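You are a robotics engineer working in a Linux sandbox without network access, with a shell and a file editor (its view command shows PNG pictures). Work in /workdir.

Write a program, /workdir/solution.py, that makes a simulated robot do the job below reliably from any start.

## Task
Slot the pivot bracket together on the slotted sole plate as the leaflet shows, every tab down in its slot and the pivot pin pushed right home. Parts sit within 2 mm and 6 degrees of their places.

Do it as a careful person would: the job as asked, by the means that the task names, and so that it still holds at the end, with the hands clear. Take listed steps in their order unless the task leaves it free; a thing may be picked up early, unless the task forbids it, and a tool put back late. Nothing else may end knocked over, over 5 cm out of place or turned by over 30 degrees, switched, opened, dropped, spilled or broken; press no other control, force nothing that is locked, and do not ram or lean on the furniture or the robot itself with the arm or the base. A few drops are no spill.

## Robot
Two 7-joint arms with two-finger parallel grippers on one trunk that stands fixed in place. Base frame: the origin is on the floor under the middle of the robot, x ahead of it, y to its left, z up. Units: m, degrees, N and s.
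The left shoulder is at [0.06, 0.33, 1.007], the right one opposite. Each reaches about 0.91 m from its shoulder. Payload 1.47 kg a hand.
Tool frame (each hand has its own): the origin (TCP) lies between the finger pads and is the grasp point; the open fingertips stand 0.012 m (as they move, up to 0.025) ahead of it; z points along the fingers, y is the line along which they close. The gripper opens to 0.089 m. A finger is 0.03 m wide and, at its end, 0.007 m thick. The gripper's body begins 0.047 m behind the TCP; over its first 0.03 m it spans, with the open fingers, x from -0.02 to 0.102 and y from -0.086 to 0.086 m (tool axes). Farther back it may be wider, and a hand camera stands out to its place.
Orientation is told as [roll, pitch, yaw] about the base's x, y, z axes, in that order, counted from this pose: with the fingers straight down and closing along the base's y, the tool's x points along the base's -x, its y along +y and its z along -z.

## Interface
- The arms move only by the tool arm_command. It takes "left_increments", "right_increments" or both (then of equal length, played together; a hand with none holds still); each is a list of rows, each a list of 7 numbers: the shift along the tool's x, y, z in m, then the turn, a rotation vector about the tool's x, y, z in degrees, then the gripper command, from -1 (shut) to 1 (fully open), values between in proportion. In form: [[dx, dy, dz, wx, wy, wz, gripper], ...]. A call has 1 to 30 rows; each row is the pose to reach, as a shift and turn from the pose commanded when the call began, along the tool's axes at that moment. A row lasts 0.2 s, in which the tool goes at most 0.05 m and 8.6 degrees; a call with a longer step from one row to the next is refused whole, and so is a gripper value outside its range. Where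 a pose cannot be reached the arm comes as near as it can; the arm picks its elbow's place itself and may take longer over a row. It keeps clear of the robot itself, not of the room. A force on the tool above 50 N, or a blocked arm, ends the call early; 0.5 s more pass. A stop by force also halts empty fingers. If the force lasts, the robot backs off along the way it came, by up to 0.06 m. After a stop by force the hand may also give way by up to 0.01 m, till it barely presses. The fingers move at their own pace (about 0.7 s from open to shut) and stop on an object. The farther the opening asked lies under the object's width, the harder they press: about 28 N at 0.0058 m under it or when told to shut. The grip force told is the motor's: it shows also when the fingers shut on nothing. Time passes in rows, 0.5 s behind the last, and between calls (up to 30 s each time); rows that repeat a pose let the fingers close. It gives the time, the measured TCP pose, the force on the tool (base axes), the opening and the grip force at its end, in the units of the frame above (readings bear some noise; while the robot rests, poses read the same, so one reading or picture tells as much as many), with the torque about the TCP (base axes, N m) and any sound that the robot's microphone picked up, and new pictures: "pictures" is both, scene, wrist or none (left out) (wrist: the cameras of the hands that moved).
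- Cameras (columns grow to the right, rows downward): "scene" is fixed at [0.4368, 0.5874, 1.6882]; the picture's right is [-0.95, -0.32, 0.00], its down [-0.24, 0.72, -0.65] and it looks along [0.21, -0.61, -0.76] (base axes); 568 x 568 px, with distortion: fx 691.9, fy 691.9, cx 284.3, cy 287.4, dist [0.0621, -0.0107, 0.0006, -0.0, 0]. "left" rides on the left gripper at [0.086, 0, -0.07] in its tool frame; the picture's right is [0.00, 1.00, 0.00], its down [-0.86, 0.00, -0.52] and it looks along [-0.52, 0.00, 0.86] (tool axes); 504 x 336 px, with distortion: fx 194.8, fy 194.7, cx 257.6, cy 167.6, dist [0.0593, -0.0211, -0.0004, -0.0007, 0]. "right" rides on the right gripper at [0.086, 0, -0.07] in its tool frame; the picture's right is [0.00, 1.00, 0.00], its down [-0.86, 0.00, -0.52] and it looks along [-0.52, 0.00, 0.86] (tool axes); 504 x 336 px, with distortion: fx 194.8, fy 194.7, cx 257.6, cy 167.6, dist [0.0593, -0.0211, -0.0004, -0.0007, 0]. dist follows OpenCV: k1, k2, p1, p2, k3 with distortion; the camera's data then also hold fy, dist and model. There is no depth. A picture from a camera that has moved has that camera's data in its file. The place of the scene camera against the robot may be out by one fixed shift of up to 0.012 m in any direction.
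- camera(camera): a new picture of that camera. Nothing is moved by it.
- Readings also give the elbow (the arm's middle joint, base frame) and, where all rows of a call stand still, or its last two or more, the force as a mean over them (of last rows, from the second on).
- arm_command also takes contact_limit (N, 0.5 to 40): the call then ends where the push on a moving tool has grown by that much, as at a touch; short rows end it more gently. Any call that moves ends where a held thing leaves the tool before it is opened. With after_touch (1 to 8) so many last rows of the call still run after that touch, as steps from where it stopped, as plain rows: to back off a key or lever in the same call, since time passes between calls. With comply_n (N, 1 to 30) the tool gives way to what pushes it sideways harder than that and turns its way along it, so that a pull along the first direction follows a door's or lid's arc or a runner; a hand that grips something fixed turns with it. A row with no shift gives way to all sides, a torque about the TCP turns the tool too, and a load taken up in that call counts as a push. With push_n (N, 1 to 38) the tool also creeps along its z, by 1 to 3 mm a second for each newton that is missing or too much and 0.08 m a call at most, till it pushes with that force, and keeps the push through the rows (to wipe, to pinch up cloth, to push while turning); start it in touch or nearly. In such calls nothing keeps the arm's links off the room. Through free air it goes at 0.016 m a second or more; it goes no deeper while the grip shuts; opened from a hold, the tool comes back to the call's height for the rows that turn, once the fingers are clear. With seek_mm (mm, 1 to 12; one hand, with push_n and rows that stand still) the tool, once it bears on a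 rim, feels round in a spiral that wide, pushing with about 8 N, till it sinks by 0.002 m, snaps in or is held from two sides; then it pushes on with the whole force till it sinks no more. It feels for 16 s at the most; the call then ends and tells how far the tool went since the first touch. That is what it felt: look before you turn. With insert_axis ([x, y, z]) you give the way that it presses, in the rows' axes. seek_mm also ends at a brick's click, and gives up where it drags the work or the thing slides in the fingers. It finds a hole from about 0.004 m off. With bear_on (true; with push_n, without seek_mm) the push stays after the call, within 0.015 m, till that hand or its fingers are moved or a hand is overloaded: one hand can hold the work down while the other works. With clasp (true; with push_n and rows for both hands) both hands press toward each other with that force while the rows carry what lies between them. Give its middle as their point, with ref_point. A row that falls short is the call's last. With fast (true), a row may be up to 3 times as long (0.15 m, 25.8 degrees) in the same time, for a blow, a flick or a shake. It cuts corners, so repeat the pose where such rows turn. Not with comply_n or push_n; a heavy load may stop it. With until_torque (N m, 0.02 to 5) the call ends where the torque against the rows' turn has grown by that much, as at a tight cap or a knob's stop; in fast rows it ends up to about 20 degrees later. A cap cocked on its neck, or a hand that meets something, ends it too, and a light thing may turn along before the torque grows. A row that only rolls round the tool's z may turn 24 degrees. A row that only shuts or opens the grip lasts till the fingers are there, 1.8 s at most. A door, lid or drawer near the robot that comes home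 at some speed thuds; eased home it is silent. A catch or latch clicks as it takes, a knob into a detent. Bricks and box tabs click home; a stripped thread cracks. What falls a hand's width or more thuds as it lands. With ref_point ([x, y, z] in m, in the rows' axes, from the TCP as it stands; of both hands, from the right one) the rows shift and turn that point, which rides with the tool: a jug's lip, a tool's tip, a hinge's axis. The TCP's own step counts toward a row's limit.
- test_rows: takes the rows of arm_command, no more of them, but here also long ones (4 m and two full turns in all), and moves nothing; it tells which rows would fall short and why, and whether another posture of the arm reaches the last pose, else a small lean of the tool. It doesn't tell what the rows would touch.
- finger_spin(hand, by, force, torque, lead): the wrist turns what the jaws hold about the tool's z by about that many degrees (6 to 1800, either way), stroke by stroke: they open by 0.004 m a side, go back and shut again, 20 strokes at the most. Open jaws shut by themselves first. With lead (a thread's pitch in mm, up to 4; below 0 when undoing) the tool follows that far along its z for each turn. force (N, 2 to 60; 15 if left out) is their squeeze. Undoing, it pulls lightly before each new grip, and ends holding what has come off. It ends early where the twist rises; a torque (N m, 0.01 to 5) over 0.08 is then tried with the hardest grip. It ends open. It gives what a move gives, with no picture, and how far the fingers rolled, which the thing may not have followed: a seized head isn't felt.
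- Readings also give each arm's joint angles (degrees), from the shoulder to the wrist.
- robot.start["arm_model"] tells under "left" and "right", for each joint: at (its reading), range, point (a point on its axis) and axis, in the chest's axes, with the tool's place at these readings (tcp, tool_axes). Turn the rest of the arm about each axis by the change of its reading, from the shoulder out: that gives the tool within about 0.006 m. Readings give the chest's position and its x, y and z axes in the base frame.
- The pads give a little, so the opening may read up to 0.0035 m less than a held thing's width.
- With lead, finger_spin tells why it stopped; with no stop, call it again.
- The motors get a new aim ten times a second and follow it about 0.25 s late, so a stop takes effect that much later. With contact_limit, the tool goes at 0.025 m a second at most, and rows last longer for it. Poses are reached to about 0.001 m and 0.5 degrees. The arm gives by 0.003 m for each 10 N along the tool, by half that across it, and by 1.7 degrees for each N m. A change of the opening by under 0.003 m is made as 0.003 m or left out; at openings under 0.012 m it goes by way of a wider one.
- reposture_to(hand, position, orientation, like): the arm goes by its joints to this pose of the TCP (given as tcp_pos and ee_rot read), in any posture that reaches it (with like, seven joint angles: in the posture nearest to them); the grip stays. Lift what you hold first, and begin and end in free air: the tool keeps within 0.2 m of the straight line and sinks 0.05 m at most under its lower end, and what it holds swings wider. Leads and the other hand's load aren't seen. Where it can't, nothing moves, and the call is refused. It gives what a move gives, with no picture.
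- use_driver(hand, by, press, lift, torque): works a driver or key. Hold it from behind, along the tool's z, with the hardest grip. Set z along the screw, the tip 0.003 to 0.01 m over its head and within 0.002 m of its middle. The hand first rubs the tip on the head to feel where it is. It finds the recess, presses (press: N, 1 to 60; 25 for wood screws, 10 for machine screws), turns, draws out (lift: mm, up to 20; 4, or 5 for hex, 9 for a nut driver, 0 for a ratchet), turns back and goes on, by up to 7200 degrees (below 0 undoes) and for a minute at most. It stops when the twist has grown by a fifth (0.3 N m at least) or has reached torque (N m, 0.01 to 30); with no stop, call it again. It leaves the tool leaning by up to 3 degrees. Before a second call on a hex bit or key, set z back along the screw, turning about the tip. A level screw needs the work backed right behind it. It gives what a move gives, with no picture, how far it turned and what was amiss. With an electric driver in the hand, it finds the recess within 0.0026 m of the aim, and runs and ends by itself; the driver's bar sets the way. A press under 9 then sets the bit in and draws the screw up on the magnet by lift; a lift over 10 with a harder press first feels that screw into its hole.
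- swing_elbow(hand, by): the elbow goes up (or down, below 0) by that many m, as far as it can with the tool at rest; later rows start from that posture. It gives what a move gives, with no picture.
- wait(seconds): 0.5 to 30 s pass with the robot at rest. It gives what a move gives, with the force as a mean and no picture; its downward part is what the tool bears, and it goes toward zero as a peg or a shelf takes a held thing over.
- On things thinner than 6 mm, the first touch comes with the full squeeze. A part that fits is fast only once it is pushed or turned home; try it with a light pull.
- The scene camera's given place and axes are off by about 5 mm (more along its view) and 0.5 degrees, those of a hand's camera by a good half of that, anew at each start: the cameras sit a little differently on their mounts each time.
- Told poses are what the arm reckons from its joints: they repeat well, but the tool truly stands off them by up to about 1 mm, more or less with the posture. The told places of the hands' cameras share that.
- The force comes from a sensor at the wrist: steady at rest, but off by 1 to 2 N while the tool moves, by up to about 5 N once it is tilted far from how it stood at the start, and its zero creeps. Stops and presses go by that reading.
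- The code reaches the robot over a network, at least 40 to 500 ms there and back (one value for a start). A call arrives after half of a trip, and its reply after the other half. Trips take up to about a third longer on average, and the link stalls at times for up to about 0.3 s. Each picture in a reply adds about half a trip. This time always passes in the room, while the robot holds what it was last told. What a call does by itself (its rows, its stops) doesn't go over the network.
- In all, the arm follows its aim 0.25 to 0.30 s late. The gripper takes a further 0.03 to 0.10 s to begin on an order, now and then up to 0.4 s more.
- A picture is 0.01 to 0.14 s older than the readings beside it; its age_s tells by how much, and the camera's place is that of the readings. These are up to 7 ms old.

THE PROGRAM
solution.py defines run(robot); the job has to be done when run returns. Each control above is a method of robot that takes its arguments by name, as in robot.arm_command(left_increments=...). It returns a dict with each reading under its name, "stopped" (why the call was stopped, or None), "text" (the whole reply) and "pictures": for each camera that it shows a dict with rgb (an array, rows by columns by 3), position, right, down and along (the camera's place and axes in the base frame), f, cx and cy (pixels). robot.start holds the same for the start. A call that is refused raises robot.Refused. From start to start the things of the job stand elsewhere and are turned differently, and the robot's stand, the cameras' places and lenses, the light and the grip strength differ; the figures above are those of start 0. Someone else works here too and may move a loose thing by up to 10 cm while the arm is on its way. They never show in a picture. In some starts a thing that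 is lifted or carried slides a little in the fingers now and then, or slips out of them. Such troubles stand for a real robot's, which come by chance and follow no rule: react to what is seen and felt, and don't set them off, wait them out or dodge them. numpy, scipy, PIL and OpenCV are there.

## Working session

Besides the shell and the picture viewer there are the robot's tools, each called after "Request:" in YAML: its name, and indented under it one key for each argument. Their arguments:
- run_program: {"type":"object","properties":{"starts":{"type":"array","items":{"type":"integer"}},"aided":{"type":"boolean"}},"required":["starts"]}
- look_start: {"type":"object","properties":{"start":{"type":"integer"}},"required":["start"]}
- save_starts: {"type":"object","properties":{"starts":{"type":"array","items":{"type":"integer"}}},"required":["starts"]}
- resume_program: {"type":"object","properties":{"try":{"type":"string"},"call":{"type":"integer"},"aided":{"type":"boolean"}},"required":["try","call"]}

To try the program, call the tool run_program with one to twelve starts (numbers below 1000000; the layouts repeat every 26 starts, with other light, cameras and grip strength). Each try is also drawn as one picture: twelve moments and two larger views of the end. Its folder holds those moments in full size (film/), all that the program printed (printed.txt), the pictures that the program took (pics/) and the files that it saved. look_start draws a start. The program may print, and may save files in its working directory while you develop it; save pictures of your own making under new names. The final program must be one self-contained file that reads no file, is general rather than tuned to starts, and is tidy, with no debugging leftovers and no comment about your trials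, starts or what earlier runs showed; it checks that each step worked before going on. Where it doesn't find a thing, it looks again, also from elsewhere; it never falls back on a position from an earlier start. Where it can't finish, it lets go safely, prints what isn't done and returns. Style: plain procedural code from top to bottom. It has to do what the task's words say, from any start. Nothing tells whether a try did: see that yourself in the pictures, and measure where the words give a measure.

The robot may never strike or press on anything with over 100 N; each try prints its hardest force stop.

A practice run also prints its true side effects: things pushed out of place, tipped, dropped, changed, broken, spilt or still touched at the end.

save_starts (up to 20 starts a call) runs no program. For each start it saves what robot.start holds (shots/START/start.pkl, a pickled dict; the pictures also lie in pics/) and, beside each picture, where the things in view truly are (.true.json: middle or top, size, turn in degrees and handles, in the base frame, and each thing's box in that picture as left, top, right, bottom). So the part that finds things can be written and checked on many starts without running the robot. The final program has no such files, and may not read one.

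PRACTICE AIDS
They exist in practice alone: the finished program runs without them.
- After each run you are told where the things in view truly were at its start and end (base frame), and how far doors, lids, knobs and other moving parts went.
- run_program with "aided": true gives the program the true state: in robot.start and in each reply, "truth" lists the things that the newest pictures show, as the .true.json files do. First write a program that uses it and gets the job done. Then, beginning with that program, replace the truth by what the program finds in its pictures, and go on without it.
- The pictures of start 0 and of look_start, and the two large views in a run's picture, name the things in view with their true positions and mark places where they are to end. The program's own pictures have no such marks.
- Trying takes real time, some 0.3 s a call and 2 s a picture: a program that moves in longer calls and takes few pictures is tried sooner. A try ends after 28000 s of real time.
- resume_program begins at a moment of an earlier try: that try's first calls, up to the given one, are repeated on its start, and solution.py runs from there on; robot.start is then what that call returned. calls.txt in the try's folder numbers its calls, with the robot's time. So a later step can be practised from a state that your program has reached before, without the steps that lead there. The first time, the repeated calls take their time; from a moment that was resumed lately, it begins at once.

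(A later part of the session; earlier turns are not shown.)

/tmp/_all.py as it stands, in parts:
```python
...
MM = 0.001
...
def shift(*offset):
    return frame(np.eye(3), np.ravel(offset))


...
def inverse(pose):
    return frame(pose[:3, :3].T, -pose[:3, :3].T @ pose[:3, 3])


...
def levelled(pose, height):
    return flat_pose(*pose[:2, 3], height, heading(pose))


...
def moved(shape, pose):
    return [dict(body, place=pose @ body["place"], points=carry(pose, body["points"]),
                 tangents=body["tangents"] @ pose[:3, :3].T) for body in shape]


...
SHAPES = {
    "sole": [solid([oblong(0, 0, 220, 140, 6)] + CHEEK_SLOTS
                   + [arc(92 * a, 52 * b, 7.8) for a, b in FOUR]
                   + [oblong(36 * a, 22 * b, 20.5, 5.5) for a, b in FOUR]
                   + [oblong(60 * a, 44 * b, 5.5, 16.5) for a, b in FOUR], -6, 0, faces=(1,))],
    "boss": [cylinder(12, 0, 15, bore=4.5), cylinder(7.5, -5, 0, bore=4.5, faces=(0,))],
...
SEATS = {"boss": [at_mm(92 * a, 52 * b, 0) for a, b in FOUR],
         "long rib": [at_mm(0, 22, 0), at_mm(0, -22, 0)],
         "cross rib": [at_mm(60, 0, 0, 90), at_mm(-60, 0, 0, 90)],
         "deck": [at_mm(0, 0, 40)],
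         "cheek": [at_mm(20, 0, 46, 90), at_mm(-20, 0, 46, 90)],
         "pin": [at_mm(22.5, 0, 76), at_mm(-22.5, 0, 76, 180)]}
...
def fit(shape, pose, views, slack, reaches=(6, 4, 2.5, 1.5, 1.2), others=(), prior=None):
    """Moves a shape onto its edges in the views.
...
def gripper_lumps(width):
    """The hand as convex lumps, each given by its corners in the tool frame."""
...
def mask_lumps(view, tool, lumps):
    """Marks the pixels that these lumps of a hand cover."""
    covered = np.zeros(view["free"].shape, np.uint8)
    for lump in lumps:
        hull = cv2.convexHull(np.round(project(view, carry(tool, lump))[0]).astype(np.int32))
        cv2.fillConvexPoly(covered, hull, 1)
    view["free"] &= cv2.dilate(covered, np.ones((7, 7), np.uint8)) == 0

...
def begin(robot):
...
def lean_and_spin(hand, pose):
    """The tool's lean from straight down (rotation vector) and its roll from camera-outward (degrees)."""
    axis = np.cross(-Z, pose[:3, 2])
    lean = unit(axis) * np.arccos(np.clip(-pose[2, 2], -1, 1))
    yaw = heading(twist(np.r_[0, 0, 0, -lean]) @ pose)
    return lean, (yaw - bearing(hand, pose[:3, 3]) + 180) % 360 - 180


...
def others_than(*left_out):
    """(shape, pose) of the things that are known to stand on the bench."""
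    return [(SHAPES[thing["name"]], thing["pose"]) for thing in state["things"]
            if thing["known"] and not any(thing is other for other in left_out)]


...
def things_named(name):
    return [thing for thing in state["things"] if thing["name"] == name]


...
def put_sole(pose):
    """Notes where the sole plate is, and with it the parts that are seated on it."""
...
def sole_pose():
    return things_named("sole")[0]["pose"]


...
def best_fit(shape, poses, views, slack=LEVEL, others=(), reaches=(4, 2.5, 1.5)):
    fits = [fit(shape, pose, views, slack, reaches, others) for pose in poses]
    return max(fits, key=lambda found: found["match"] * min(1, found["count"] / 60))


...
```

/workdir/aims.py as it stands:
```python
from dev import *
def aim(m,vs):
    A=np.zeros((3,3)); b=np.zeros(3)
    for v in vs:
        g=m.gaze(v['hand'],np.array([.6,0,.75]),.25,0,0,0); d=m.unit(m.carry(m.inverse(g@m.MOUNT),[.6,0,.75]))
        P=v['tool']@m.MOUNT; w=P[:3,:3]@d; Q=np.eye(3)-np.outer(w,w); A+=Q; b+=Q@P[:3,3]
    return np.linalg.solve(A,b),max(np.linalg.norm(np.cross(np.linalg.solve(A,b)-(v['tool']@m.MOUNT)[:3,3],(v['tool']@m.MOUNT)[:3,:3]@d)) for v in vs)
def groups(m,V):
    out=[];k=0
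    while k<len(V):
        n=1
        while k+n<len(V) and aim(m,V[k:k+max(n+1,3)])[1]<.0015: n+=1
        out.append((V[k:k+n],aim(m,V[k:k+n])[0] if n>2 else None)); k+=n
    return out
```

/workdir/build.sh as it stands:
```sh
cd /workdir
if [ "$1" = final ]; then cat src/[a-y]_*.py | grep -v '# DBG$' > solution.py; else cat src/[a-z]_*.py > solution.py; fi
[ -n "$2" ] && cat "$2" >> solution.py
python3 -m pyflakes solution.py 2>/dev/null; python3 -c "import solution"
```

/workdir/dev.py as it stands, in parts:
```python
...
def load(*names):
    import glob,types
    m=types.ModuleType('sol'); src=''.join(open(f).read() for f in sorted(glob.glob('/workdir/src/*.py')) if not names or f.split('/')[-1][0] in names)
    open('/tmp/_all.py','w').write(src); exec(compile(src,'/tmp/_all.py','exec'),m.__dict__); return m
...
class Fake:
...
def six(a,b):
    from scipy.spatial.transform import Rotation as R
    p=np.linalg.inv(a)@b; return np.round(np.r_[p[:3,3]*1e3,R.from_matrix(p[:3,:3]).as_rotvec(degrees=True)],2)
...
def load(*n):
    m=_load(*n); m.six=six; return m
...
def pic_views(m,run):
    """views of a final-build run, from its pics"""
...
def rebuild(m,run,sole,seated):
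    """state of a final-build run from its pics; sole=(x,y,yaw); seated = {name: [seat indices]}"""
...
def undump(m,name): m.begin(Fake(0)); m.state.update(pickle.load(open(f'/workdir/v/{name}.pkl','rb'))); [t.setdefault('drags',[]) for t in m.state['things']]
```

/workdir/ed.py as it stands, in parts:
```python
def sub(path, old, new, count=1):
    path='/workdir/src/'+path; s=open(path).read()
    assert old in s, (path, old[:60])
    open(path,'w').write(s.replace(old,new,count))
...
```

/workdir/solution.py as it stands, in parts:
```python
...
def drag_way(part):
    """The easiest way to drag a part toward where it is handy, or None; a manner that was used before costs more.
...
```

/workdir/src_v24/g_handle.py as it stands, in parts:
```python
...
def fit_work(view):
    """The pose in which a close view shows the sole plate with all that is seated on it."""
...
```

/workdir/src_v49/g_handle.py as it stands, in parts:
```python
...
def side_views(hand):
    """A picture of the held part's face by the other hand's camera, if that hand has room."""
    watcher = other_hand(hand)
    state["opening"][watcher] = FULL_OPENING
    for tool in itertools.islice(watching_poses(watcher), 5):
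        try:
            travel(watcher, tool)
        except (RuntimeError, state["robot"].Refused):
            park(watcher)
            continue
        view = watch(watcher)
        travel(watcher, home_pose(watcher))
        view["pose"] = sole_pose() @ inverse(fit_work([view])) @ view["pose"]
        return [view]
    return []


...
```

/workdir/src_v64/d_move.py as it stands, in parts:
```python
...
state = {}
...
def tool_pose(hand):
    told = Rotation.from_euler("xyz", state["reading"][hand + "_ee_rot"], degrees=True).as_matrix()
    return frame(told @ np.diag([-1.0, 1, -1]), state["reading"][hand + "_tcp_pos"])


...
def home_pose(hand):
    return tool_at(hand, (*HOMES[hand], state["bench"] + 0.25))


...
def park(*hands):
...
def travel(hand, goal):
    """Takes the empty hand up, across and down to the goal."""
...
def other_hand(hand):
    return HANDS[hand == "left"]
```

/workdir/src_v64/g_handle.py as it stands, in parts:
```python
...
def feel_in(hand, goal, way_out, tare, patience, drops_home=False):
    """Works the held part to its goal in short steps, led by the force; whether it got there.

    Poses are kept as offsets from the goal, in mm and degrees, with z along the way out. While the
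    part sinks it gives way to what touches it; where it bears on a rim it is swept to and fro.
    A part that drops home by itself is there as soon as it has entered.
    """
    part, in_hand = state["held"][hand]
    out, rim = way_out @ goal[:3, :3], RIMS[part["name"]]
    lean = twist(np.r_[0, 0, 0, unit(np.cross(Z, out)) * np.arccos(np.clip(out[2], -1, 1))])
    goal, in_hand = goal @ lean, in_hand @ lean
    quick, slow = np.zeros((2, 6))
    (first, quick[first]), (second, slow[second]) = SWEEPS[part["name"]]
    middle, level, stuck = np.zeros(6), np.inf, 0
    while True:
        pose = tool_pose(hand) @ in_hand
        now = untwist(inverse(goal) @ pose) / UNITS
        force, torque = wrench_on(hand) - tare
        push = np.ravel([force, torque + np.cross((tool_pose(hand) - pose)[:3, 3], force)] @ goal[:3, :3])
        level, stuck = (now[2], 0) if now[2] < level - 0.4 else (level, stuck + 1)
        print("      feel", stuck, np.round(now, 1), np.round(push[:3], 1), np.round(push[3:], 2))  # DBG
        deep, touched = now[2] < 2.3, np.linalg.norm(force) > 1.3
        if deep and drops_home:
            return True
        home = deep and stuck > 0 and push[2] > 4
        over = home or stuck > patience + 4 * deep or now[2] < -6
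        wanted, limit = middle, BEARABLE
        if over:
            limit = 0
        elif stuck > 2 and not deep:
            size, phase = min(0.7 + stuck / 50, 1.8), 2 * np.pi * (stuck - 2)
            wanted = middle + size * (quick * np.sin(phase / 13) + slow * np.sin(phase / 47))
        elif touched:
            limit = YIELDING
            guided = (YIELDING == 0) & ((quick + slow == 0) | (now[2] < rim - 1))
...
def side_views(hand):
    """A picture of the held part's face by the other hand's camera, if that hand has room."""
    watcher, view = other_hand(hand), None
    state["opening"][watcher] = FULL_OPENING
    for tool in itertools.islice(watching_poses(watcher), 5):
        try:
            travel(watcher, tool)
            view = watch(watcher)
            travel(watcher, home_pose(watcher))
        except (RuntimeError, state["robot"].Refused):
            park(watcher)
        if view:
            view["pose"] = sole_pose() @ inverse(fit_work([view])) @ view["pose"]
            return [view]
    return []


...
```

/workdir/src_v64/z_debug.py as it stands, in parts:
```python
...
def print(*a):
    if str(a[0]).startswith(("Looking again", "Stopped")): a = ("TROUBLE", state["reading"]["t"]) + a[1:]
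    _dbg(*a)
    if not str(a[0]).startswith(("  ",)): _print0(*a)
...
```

```bash
cd /workdir && export OMP_NUM_THREADS=1 && cat > q.py <<'E'
from aims import *
m=load(*'abcdefghy'); m.print=lambda *a,**k:None
V=rebuild(m,'064_start360',(0.641,-0.056,-100),{'boss':[0]}); S=m.state
for b in m.things_named('boss'): b['known']=False
D={v['call']:v for v in V}
t0=D[180]['tool']; print('bench',S['bench'])
for n in (180,190,211,284,285,304,311):
    v=D[n]; T=v['tool']
    v['free'][:]=True; m.mask_lumps(v,T,m.gripper_lumps(.022 if n>180 else .089)[:7])
    s=m.fit(m.SHAPES['sole'],m.sole_pose(),[v],(6,6,1,.1,.1,3),(8,5,3,2,1.5,1.2))
    out=''
    if n>180:
        nominal=m.shift(0,0,.0277)@m.DOWN
        f=m.best_fit(m.SHAPES['boss'],[T@m.shift(0,0,d*1e-3)@nominal for d in (-3,0,3)],[v],(4,1,4,.2,8,.1),(),(4,2.5,1.5,1.2))
        out=('boss in hand',six(T@nominal,f['pose']),round(f['match'],2),f['count'])
    print(n,np.round(T[:3,3]*1e3,1),'lean',np.round(m.lean_and_spin('left',T)[0][:2]/m.DEG,1),'sole',six(m.sole_pose(),s['pose'])[[0,1,2,5]],round(s['match'],2),*out)
print([np.round((m.sole_pose()@s)[:3,3]*1e3,1) for s in m.SEATS['boss']])
E
python3 q.py; sed -n '175,300p' runs/064_start360/calls.txt | awk '{printf "%s:%s%s ",$1,$2,($4=="arm_command"?"":$4)}' | cut -c1-1200
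```

```text
bench 0.7409116284665737
180 [726.1  76.8 824.8] lean [-5.2 -8.5] sole [ 1.    0.8  -0.14 -0.85] 0.79
190 [707.6  24.7 794.1] lean [-4.3 -9.1] sole [ 0.69  1.05  0.47 -0.81] 0.75 boss in hand [-2.72  0.92 -1.59 -0.01  1.33 -0.  ] 0.65 41
211 [708.1  24.  777.9] lean [-4.3 -9.1] sole [ 0.61  0.83  0.41 -0.84] 0.72 boss in hand [-2.77  0.73 -0.94 -0.01  9.39  0.  ] 0.78 41
284 [707.1  26.6 790.1] lean [ -5.4 -12.1] sole [ 0.33  0.49  0.25 -0.22] 0.76 boss in hand [-2.29  0.83 -1.96 -0.02 -3.69 -0.  ] 0.62 46
285 [707.1  26.6 790.2] lean [ -5.4 -12.1] sole [ 0.31  0.46  0.29 -0.22] 0.76 boss in hand [-2.29  0.85 -2.05 -0.01 -3.78 -0.  ] 0.59 46
304 [702.4  26.8 774.9] lean [ -7.9 -16.9] sole [ 0.37  0.26  0.24 -0.22] 0.7 boss in hand [-2.28  0.83 -1.97 -0.01 -2.99 -0.  ] 0.59 45
311 [702.3  26.4 804.8] lean [ -7.8 -17.3] sole [0.69 0.19 0.23 0.05] 0.77 boss in hand [0.6  0.49 1.05 0.   4.57 0.  ] 0.58 40
[array([ 676.2, -155.6,  746.9]), array([708.2,  25.6, 746.9]), array([605.8,  43.6, 746.9]), array([ 573.8, -137.6,  746.9])]
175:341.6 176:345.5 177:345.9camera 178:349.9 179:350.3camera 180:351.8 181:353.0 182:354.1 183:355.2 184:356.3 185:357.5 186:358.6 187:359.7 188:360.8 189:361.9 190:363.0 191:364.1 192:365.2 193:366.4 194:367.5 195:368.6 196:369.7 197:370.8 198:371.9 199:373.1 200:374.2 201:375.3 202:376.4 203:377.5 204:378.7 205:379.8 206:380.9 207:382.0 208:383.1 209:384.3 210:385.4 211:386.5 212:387.6 213:388.7 214:389.9 215:391.1 216:392.2 217:393.3 218:394.4 219:395.6 220:396.7 221:397.8 222:398.9 223:400.0 224:401.1 225:402.2 226:403.3 227:404.6 228:405.7 229:406.8 230:407.9 231:409.0 232:410.1 233:411.3 234:412.4 235:413.5 236:414.6 237:415.7 238:416.9 239:418.0 240:419.1 241:420.2 242:421.3 243:422.4 244:424.3 245:428.8 246:429.2camera 247:433.8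 248:434.2camera 249:434.9camera 250:436.4 251:437.6 252:438.7 253:439.8 254:440.9 255:442.0 256:443.2 257:444.3 258:445.4 259:446.5 260:447.6 261:448.7 262:449.8 263:450.9 264:455.5 265:455.8camera 266:460.4 267:460.8camera 268:462.7 269:464.5 270:468.6 271:468.9camera 272:473.1 273:474.2 274:474.6camera 275:476.6 276:478.1 277:479.2 278:480.6 279:481.7 280:482.8 281:483.9 282:485.0 283:486.1 284:487.2 285:488.4 286:489.4 287:490.6 288:491.7 289:49
```

```bash
cd /workdir && export OMP_NUM_THREADS=1 && cat > q.py <<'E'
from aims import *
m=load(*'abcdefghy'); m.print=lambda *a,**k:None
m.begin(Fake(0))
for run,a,b in (('064_start350',55,480),('064_start356',200,1100)):
    V=pic_views(m,run); print(run)
    for vs,p in groups(m,[v for v in V if a<v['call']<b]): print(vs[0]['call'],('x%d'%len(vs) if len(vs)>1 else '')+vs[0]['hand'][0],*np.round((p if p is not None else vs[0]['tool'][:3,3])*1000).astype(int),end='; ')
    print()
E
python3 q.py; grep -h "sole fit" runs/05[6-9]*/log.txt runs/06*/log.txt | awk '{print int($3*20)/20}' | sort -n | uniq -c | tr '\n' ' '
```

```text
064_start350
65 x4l 631 -28 757; 77 r 585 20 868; 80 r 603 -57 878; 85 r 613 -180 822; 96 r 651 -133 790; 111 r 651 -133 819; 116 r 545 42 823; 128 x3l 631 -28 756; 137 x3r 628 -29 756; 147 x6l 550 -14 771; 166 l 529 -27 821; 192 x5l 550 71 751; 205 r 529 38 875; 210 r 530 81 820; 238 l 567 225 824; 248 l 608 75 792; 262 l 608 74 822; 266 r 547 71 824; 277 r 551 -102 792; 292 r 550 -101 821; 298 l 843 29 827; 308 l 699 40 796; 323 l 700 38 825; 327 l 712 195 840; 338 l 611 -24 806; 354 r 466 18 797; 362 r 466 13 829; 366 l 611 -24 821; 390 x6l 711 194 754; 409 x4l 633 -31 757; 421 r 586 19 867; 423 r 605 -60 880; 427 l 710 196 840; 440 r 463 13 814; 444 l 610 -23 805; 445 l 610 -23 805; 463 l 609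 -23 833; 468 l 762 199 843; 478 l 653 -34 808; 
064_start356
211 r 693 -109 797; 225 r 692 -109 826; 231 l 711 196 841; 242 l 623 -15 806; 260 l 622 -14 830; 265 l 762 198 843; 276 l 667 -13 808; 293 l 666 -12 832; 299 l 660 195 844; 310 l 646 45 844; 344 l 647 45 832; 349 l 610 197 847; 360 l 643 -76 847; 396 l 645 -74 836; 400 r 669 -290 821; 411 r 644 -15 813; 428 l 450 -44 913; 432 r 642 -15 801; 438 r 643 -15 843; 442 r 764 -332 886; 454 x6r 672 -211 755; 471 x3l 645 -15 758; 480 x3r 644 -17 756; 488 r 686 -179 818; 500 l 623 167 933; 501 r 616 52 849; 517 r 599 -141 905; 519 x3l 477 6 1; 560 l 621 15 880; 562 x5l 644 -15 756; 579 r 763 -250 888; 589 r 643 -36 902; 655 l 703 101 860; 659 r 705 -36 823; 662 l 658 107 901; 665 r 703 -35 897; 666 r 703 -35 897; 680 l 641 100 922; 682 r 627 -36 875; 751 l 639 100 936; 753 r 624 -37 885; 754 r 624 -37 885; 757 l 638 100 967; 759 r 624 -36 916; 780 l 668 -162 878; 785 x5r 707 -176 754; 799 x3l 645 -15 753; 808 x3r 643 -16 757; 819 r 716 -177 841; 833 l 621 68 959; 834 r 620 -58 872; 849 r 593 -176 904; 851 x3l 713 -35 935; 892 x5l 645 -14 756; 906 r 684 -98 916; 910 r 584 -332 825; 919 r 642 -130 832; 975 r 641 -52 879; 980 x4l 646 -15 758; 994 x2r 585 -145 877; 
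      2 0.5      10 0.55      28 0.6      69 0.65      85 0.7      85 0.75      58 0.8      13 0.85       2 0.9 
```

```bash
cd /workdir && cat > q.py <<'E'
import cv2,numpy as np,glob
ims=[]
for r,n in ((350,354),(356,589),(356,655),(356,659),(356,662),(356,666),(356,680),(356,751),(356,757)):
    p=glob.glob(f'runs/064_start{r}/pics/{n}_*.png')[0]; im=cv2.imread(p)
    cv2.putText(im,f'{r} '+p.split('/')[-1],(4,20),0,.6,(0,255,255),2); ims.append(im)
cv2.imwrite('v/a.png',np.vstack([np.hstack(ims[k:k+3]) for k in (0,3,6)]))
E
python3 q.py
```

```text
(no output)
```

View /workdir/v/a.png

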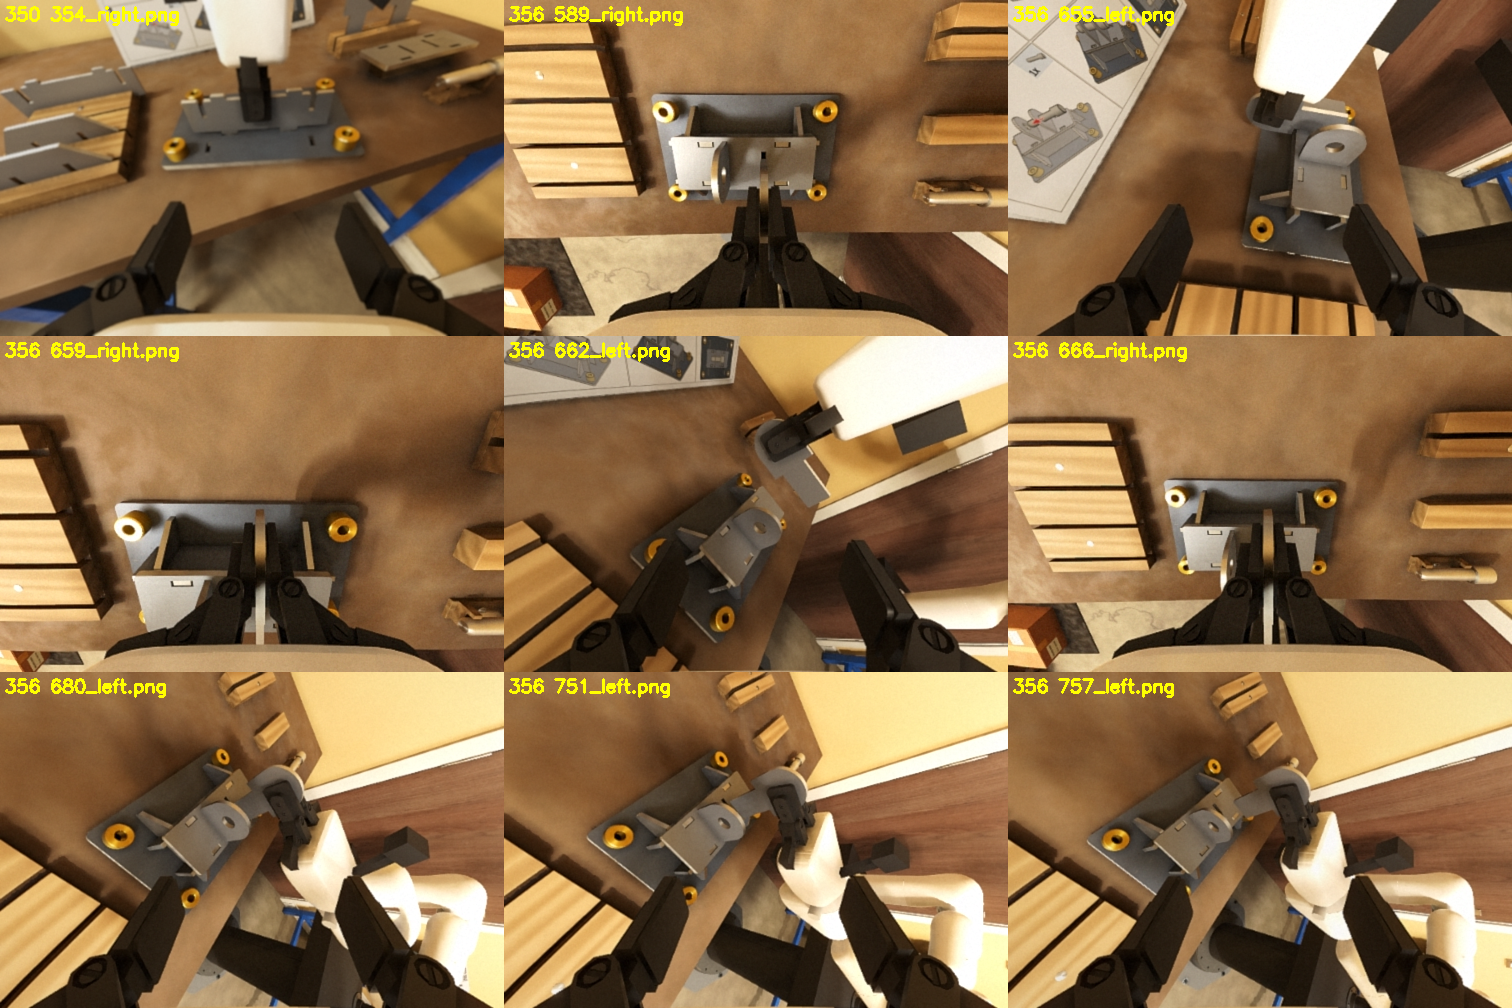

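```bash
cd /workdir && export OMP_NUM_THREADS=1 && grep -n "DBG" src/g_handle.py | cut -c1-170; cat > q.py <<'E'
from aims import *
m=load(*'abcdefghy')
m.print=lambda *a,**k:None
V=rebuild(m,'064_start350',(0.630,-0.029,-107),{'boss':[0,1,2,3]}); S=m.state
D={v['call']:v for v in V}
m.put_sole(m.levelled(m.fit_work([D[338]]),m.sole_pose()[2,3]))
m.print=print
for n in (354,362,440):
    try: m.fit_work([D[n]])
    except RuntimeError as e: print(e)
    built=[t for t in S['things'] if t['name']=='sole' or t['seat'] is not None]
    shape=[b for t in built for b in m.moved(m.SHAPES[t['name']],m.inverse(m.sole_pose())@t['pose'])]
    f=m.fit(shape,m.sole_pose(),[D[n]],(6,6,3,1,1,3),(5,3,2,1.5,1.2),m.others_than(*built)); print(' loose',round(f['match'],2),six(m.sole_pose(),f['pose']))
E
python3 q.py; grep -h "^ *feel\|^ *f " runs/067_start356/log.txt | head -3; grep -m3 -A2 "sole fit" runs/067_start356/log.txt | cut -c1-160 | tail -3
```

```text
35:    print("   == " + name, hand, np.round(pose[:3, 3], 3), "lean", round(180 - tilt_of(pose @ hold["tool"])), "w", hold["width"], "cost %.1f" % way["cost"], "to", np.r
48:    print("   part fit", name, round(found["match"], 2), found["count"], six(level, found["pose"]))  # DBG
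99:        print("      feel", stuck, np.round(now, 1), np.round(push[:3], 1), np.round(push[3:], 2))  # DBG
194:    print("  hold", part["name"], len(views), round(found["match"], 2), found["count"], six(held_pose(hand), found["pose"] @ at_pads))  # DBG
219:    print("   held fit", name, round(held["match"], 2), held["count"], six(held_pose(hand), held["pose"]))  # DBG
253:    print("   in", name, hand, attempt, six(goal, held_pose(hand)))  # DBG
279:    print("   seat fit", part["name"], round(found["match"], 2), found["count"], six(part["pose"], found["pose"]), [s if s is None else round(s, 2) for s in shares]) 
   sole fit 0.49 707 [-1.1  -3.51 -0.27 -0.03  0.05 -0.02]
 loose 0.49 [-1.14 -3.57 -0.15 -0.19  0.08 -0.09]
   sole fit 0.5 715 [-1.6  -3.19 -0.37  0.08  0.02  0.04]
 loose 0.5 [-1.54 -2.98 -0.35  0.4  -0.03  0.04]
   sole fit 0.43 712 [-1.44 -3.21 -0.52  0.09  0.07  0.1 ]
 loose 0.43 [-1.43 -3.02 -0.56  0.34  0.1   0.23]
      feel 0 [-0.1  0.2 16.  -0.  -0.   0. ] [0. 0. 0.] [0. 0. 0.]
      feel 0 [ 0.1 -0.2 13.4  0.  -0.   0.1] [ 0.1  0.3 -0.3] [-0.04  0.01 -0.01]
      feel 0 [ 0.   0.2 10.1  0.  -0.   0.1] [0.1 0.1 0. ] [-0.01  0.02  0.01]
   sole fit 0.89 118 [-0.24 -1.15  1.11  0.04 -0.06  0.21]
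      feel 0 [-0.3 -0.2 18.   0.2 -0.3 -0.3] [0. 0. 0.] [0. 0. 0.]
      feel 0 [-0.2  0.7 14.9 -0.4 -0.2  0.2] [-0.1 -0.  -0.2] [ 0.01 -0.02  0.02]
```

```bash
cd /workdir && export OMP_NUM_THREADS=1 && cat > q.py <<'E'
import glob,re,numpy as np,collections
R=collections.defaultdict(list)
for f in sorted(glob.glob('runs/05[3-9]*/log.txt')+glob.glob('runs/06*/log.txt')):
    cur=[];name=None
    for l in open(f):
        m=re.match(r'\s+feel (\d+) \[(.*?)\]',l)
        if m: cur.append([float(x) for x in m.group(2).split()]); continue
        m=re.match(r'\s+== (\w+ ?\w*?) (left|right)',l)
        if m: name=m.group(1)
        if cur and (l.startswith('   in ') or l.startswith('  hold') or 'TROUBLE' in l or m or 'look' in l):
            a=np.array(cur); R[name,l.startswith('   in ')].append((round(np.hypot(a[:,0],a[:,1]).max(),1),len(a),f[5:8]+f[14:17])); cur=[]
for k,v in sorted(R.items(),key=str): print(k,len(v),[(float(a),b,c) for a,b,c in sorted(v)[-4:]])
E
python3 q.py
```

```text
('boss', False) 38 [(1.7, 11, '059237'), (1.7, 12, '059234'), (2.0, 14, '057233'), (3.3, 67, '059237')]
('boss', True) 101 [(1.6, 12, '057226'), (2.4, 27, '056320'), (2.5, 10, '057233'), (4.1, 1, '059237')]
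('cheek', False) 11 [(1.4, 15, '059239'), (1.7, 32, '059241'), (1.7, 39, '056317'), (4.2, 62, '056320')]
('cheek', True) 44 [(1.6, 36, '056317'), (1.6, 37, '057233'), (1.7, 36, '059239'), (3.5, 59, '059239')]
('cross rib', False) 8 [(1.1, 32, '057227'), (1.2, 34, '067350'), (1.3, 31, '059235'), (1.6, 14, '057230')]
('cross rib', True) 42 [(1.6, 31, '059239'), (1.7, 32, '067350'), (1.8, 34, '059236'), (2.0, 35, '059237')]
('deck', False) 4 [(0.4, 14, '056320'), (0.9, 14, '059234'), (1.3, 11, '067356'), (1.4, 13, '056317')]
('deck', True) 21 [(1.3, 16, '059235'), (1.5, 14, '067356'), (1.6, 14, '057228'), (1.8, 18, '059241')]
('long rib', False) 3 [(0.9, 14, '054203'), (1.0, 17, '059240'), (1.3, 14, '057233')]
('long rib', True) 46 [(1.5, 14, '057230'), (1.5, 15, '056317'), (1.9, 14, '059234'), (2.0, 14, '067350')]
('pin', False) 6 [(1.2, 11, '056317'), (1.2, 13, '057227'), (1.5, 12, '059240'), (1.6, 13, '061330')]
('pin', True) 24 [(2.1, 43, '059234'), (2.4, 58, '059238'), (2.6, 44, '059245'), (2.7, 50, '057233')]
```

```bash
cd /workdir && export OMP_NUM_THREADS=1 && cat > q.py <<'E'
from ed import sub
sub('g_handle.py','''    middle, level, stuck = np.zeros(6), np.inf, 0
''','''    middle, level, stuck = np.zeros(6), np.inf, 0
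    leeway = 7 + np.hypot(*(inverse(goal) @ tool_pose(hand) @ in_hand)[:2, 3]) / MM
''')
sub('g_handle.py','''        over = home or stuck > patience + 4 * deep or now[2] < -6
''','''        over = home or stuck > patience + 4 * deep or now[2] < -6 or np.hypot(*now[:2]) > leeway
''')
sub('g_handle.py','''    A part that drops home by itself is there as soon as it has entered.
''','''    A part that drops home by itself is there as soon as it has entered; one that leads the hand
    off to the side is pivoting in the fingers.
''')
sub('g_handle.py','''    watcher, view = other_hand(hand), None
''','''    watcher = other_hand(hand)
''')
sub('g_handle.py','''            travel(watcher, home_pose(watcher))
        except (RuntimeError, state["robot"].Refused):
            park(watcher)
        if view:
            view["pose"] = sole_pose() @ inverse(fit_work([view])) @ view["pose"]
            return [view]
''','''            travel(watcher, home_pose(watcher))
            return [dict(view, pose=sole_pose() @ inverse(fit_work([view])) @ view["pose"])]
        except (RuntimeError, state["robot"].Refused):
            park(watcher)
''')
E
python3 q.py; sed -n '/^def travel/,$p' src/d_move.py | grep -v '# DBG$' | cut -c1-170; grep -n -B12 -A1 "missed the boss" runs/067_start350/log.txt | grep -v "^.*feel" | cut -c1-200
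```

```text
def travel(hand, goal):
    """Takes the empty hand up, across and down to the goal."""
    across = crossing(hand, goal)
    if not keeps_posture(hand, rows_through(hand, across + [goal])):
        go_by_joints(hand, well_above(hand, goal))
        across = []
    move(hand, across + [goal])
    if apart(tool_pose(hand), goal)[0] > 0.002:
        move(hand, [goal])


def level_legs(first, last, yaw, share, aside):
    """Poses of a part at height zero, along two straight legs that meet so far along and aside of the direct way."""
    tip = untwist(turn(Z, -yaw) @ frame(last[:3, :3] @ first[:3, :3].T))
    a, b = first[:3, 3] * [1, 1, 0], last[:3, 3] * [1, 1, 0]
    via = a + share * (b - a) + aside * unit(np.cross(Z, b - a))
    legs = []
    for begin, end, since, until in ((a, via, 0, share), (via, b, share, 1)):
        degrees = (until - since) * np.hypot(yaw, np.linalg.norm(tip) / DEG)
        count = int(max(np.linalg.norm(end - begin) / 0.008, degrees / 3)) + 2
        legs.append([shift(point) @ turn(Z, yaw * done) @ twist(tip * done) @ frame(first[:3, :3])
                     for point, done in zip(np.linspace(begin, end, count), np.linspace(since, until, count))])
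    return legs


def clears_if_slid(points, slide, things):
    lowered = np.c_[points[:, :2], np.maximum(points[:, 2] - slide, state["bench"] + 0.002)]
    return distances(lowered, things, 0.004).min() > 0.002


def can_pass(hand, tool):
    """Whether the arm gets through this pose without its wrist flipping over or its elbow nearing the wall."""
    if stretch(hand, tool) > LONGEST_REACH + 0.003:
        return False
    bend, elbow = wrist_and_elbow(hand, tool)
    return bend > 4 and elbow[1] > state["side_fence"] + ELBOW_ROOM - 0.005


def carrying_legs(hand, start, goal):
    """Two level stretches of tool poses that take the held part from over the start to over the goal.

    The way is kept low, short, off the bosses and back from the bench's edge, in case the part is lost on it.
    """
    part, in_hand = state["held"][hand]
    things, points, body = others_than(), moving_points(hand), outline(part["name"])
    work = others_than(*(thing for thing in state["things"] if thing["seat"] is None and thing["name"] not in ("sole", "boss")))
    bosses = np.array([pose[:2, 3] for shape, pose in work if shape is SHAPES["boss"]] + [(0, 0)])
    margin, shyness = (0.004, 4) if part["name"] == "boss" else (0.006, 0.5)
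    first, last = start @ in_hand, goal @ in_hand
    yaw = np.diff([bearing(hand, tool[:3, 3]) + lean_and_spin(hand, tool)[1] for tool in (start, goal)])[0]
    lowest, queue = min(first[2, 3], last[2, 3]), []
    for share, aside in itertools.product((0.15, 0.4, 0.6, 0.85), (0, 0.025, -0.025, 0.05, -0.05, 0.08, -0.08, 0.12, -0.12)):
        legs, risks = level_legs(first, last, yaw, share, aside), []
        for leg in legs:
            gaps = np.array([np.linalg.norm(carry(pose, body[::5])[:, None, :2] - bosses, axis=2).min() for pose in leg])
            brink = np.maximum(0, 0.64 - np.array([pose[0, 3] for pose in leg])) / 0.05
            risks.append(0.015 + apart(leg[0], leg[-1])[0] * np.mean(1 + shyness * (gaps < 0.024) + brink))
        queue.append((0.025 * sum(risks), len(queue), legs, risks, np.zeros(2), 0))
    heapq.heapify(queue)
    while queue:
        cost, index, legs, risks, rises, cleared = heapq.heappop(queue)
        tools = [[raised(pose, lowest + rise) @ inverse(in_hand) for pose in leg] for leg, rise in zip(legs, rises)]
        while cleared < 2 and all(can_pass(hand, tool)
                                  and clears_if_slid(carry(tool @ in_hand, body), SLIDES[part["name"]], work)
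                                  and clears_if_slid(carry(tool @ in_hand, body), SLIDES["boss"], things)
                                  and clearance(carry(tool, points), things, 0.012) > margin
                                  for offset in (0, 2, 1, 3) for tool in tools[cleared][::1 - 2 * cleared][offset::4]):
            cleared += 1
        if cleared == 2:
            return tools
        rises[cleared] += 0.006
        if rises[cleared] < abs(last[2, 3] - first[2, 3]) + 0.12:
            heapq.heappush(queue, (cost + 0.006 * risks[cleared], index, legs, risks, rises, cleared))
    return [swing(hand, start, goal, max(start[2, 3], goal[2, 3]) + 0.08)]


def carry_to(hand, goal, lift):
    """Lifts the held part by so much and brings the tool to the goal."""
    corners = [within_reach(hand, raised(tool_pose(hand), lift))]
    legs = carrying_legs(hand, corners[0], goal)
    for leg in legs:
        move(hand, corners + leg[:1], step=0.01)
        move(hand, leg[2:-1:2] + leg[-1:], step=0.018)
        corners = []
    if apart(tool_pose(hand), goal)[0] > 0.002:
        move(hand, [goal], step=0.012)


def other_hand(hand):
    return HANDS[hand == "left"]
207-       391.8 l n4 [0.607 0.073 0.822] e[-0.2  0.2  0.8] a0.0 F[0.6, 0.3, -0.2] T[-0.04, 0.11, -0.02] w35.7 q7 -31 el0.29 s0.513 q6 45 pred 46 0.25  
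208-      look #43 left
209-   seat fit boss 0.83 79 [-0.2  -0.    0.87 -1.4  -0.06 -0.  ] [None, None, np.float64(0.33)]
210-   == boss left [0.851 0.026 0.745] lean 35 w 0.024 cost 4.7 to [0.707 0.041 0.746]
211-       394.3 l n4 [0.607 0.073 0.95 ] e[-0.8 -0.6 -1.1] a0.0 F[1.2, 0.5, -0.6] T[-0.06, 0.18, -0.02] w35.7 q7 -33 el0.30 s0.542 q6 62 pred 63 0.26  
212-       403.5 l n21 [0.842 0.028 0.827] e[-1.1  0.1  0.3] a0.3 F[0.6, 0.2, 0.1] T[-0.02, 0.1, -0.04] w88.8 q7 13 el0.23 s0.636 q6 30 pred 31 0.22  
213-      look #44 left
214-   part fit boss 0.87 100 [-0.35  0.13 -0.33  0.    0.    0.  ]
215-       406.1 l n2 [0.841 0.029 0.828] e[ 0.1 -0.1  0.6] a0.0 F[0.8, 0.1, 0.4] T[0.0, 0.14, -0.04] w35.7 q7 13 el0.23 s0.635 q6 30 pred 31 0.22  
216-       407.3 l n1 [0.842 0.029 0.812] e[ 0.1 -0.1  0.4] a0.3 F[0.4, -0.2, -0.4] T[0.03, 0.04, 0.0] w35.7 q7 13 el0.23 s0.636 q6 28 pred 30 0.22  
217-       409.6 l n2 [0.842 0.029 0.777] e[ 0.3 -0.1 -0.6] a0.4 F[0.7, 0.3, 0.0] T[-0.04, 0.12, -0.05] w35.7 q7 14 el0.22 s0.639 q6 27 pred 28 0.22 {'contact_limit': 6} 
218-       411.3 l n2 [0.842 0.029 0.777] e[-0.1  0.1 -0.2] a0.0 F[0.4, 0.0, 0.2] T[0.0, 0.08, -0.02] w0.0 q7 14 el0.22 s0.639 q6 27 pred 28 0.22  
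219:TROUBLE 411.3 the fingers missed the boss
220-       412.9 l n3 [0.842 0.029 0.821] e[-0.4 -0.3  0.5] a0.0 F[0.4, 0.2, 0.3] T[-0.03, 0.07, -0.06] w0.0 q7 14 el0.23 s0.636 q6 30 pred 31 0.22  
```

```bash
cd /workdir && export OMP_NUM_THREADS=1 && cat > tidy.py <<'E'
import ast,builtins
t=ast.parse(open('solution.py').read())
defs={n.name for n in t.body if isinstance(n,ast.FunctionDef)}
consts={x.id for n in t.body if isinstance(n,ast.Assign) for tg in n.targets for x in ast.walk(tg) if isinstance(x,ast.Name)}
imps={(a.asname or a.name).split('.')[0] for n in t.body if isinstance(n,(ast.Import,ast.ImportFrom)) for a in n.names}
loads={n.id for n in ast.walk(t) if isinstance(n,ast.Name) and isinstance(n.ctx,ast.Load)}
print('unused',sorted((defs|consts|imps)-loads))
for f in t.body:
    if isinstance(f,ast.FunctionDef):
        st={n.id for n in ast.walk(f) if isinstance(n,ast.Name) and isinstance(n.ctx,ast.Store)}
        ld={n.id for n in ast.walk(f) if isinstance(n,ast.Name) and isinstance(n.ctx,ast.Load)}
        if st-ld-{'_'}: print('unused local',f.name,st-ld-{'_'})
        loc=st|{a.arg for n in ast.walk(f) if isinstance(n,ast.arguments) for a in n.args+n.kwonlyargs+([n.vararg] if n.vararg else [])+([n.kwarg] if n.kwarg else [])}|{n.name for n in ast.walk(f) if isinstance(n,(ast.FunctionDef,ast.ExceptHandler)) and n.name}
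        und=ld-loc-defs-consts-imps-set(dir(builtins))
        if und: print('undefined in',f.name,und)
E
sh build.sh final && python3 tidy.py && grep -c "print(" solution.py && cat > q.py <<'E'
from aims import *
m=load(*'abcdefghy'); m.print=lambda *a,**k:None
undump(m,'060_start330'); pin=m.things_named('pin')[0]
w=m.drag_way(pin); print('pin drag',w and (w['manner'],round(w['cost'],1),len(w['tools'])))
E
python3 q.py; cp solution.py v/solution_068.py; rm -rf src_v68; cp -r src src_v68
```

```text
unused ['run']
4
pin drag (0, np.float64(0.5), 2)
```

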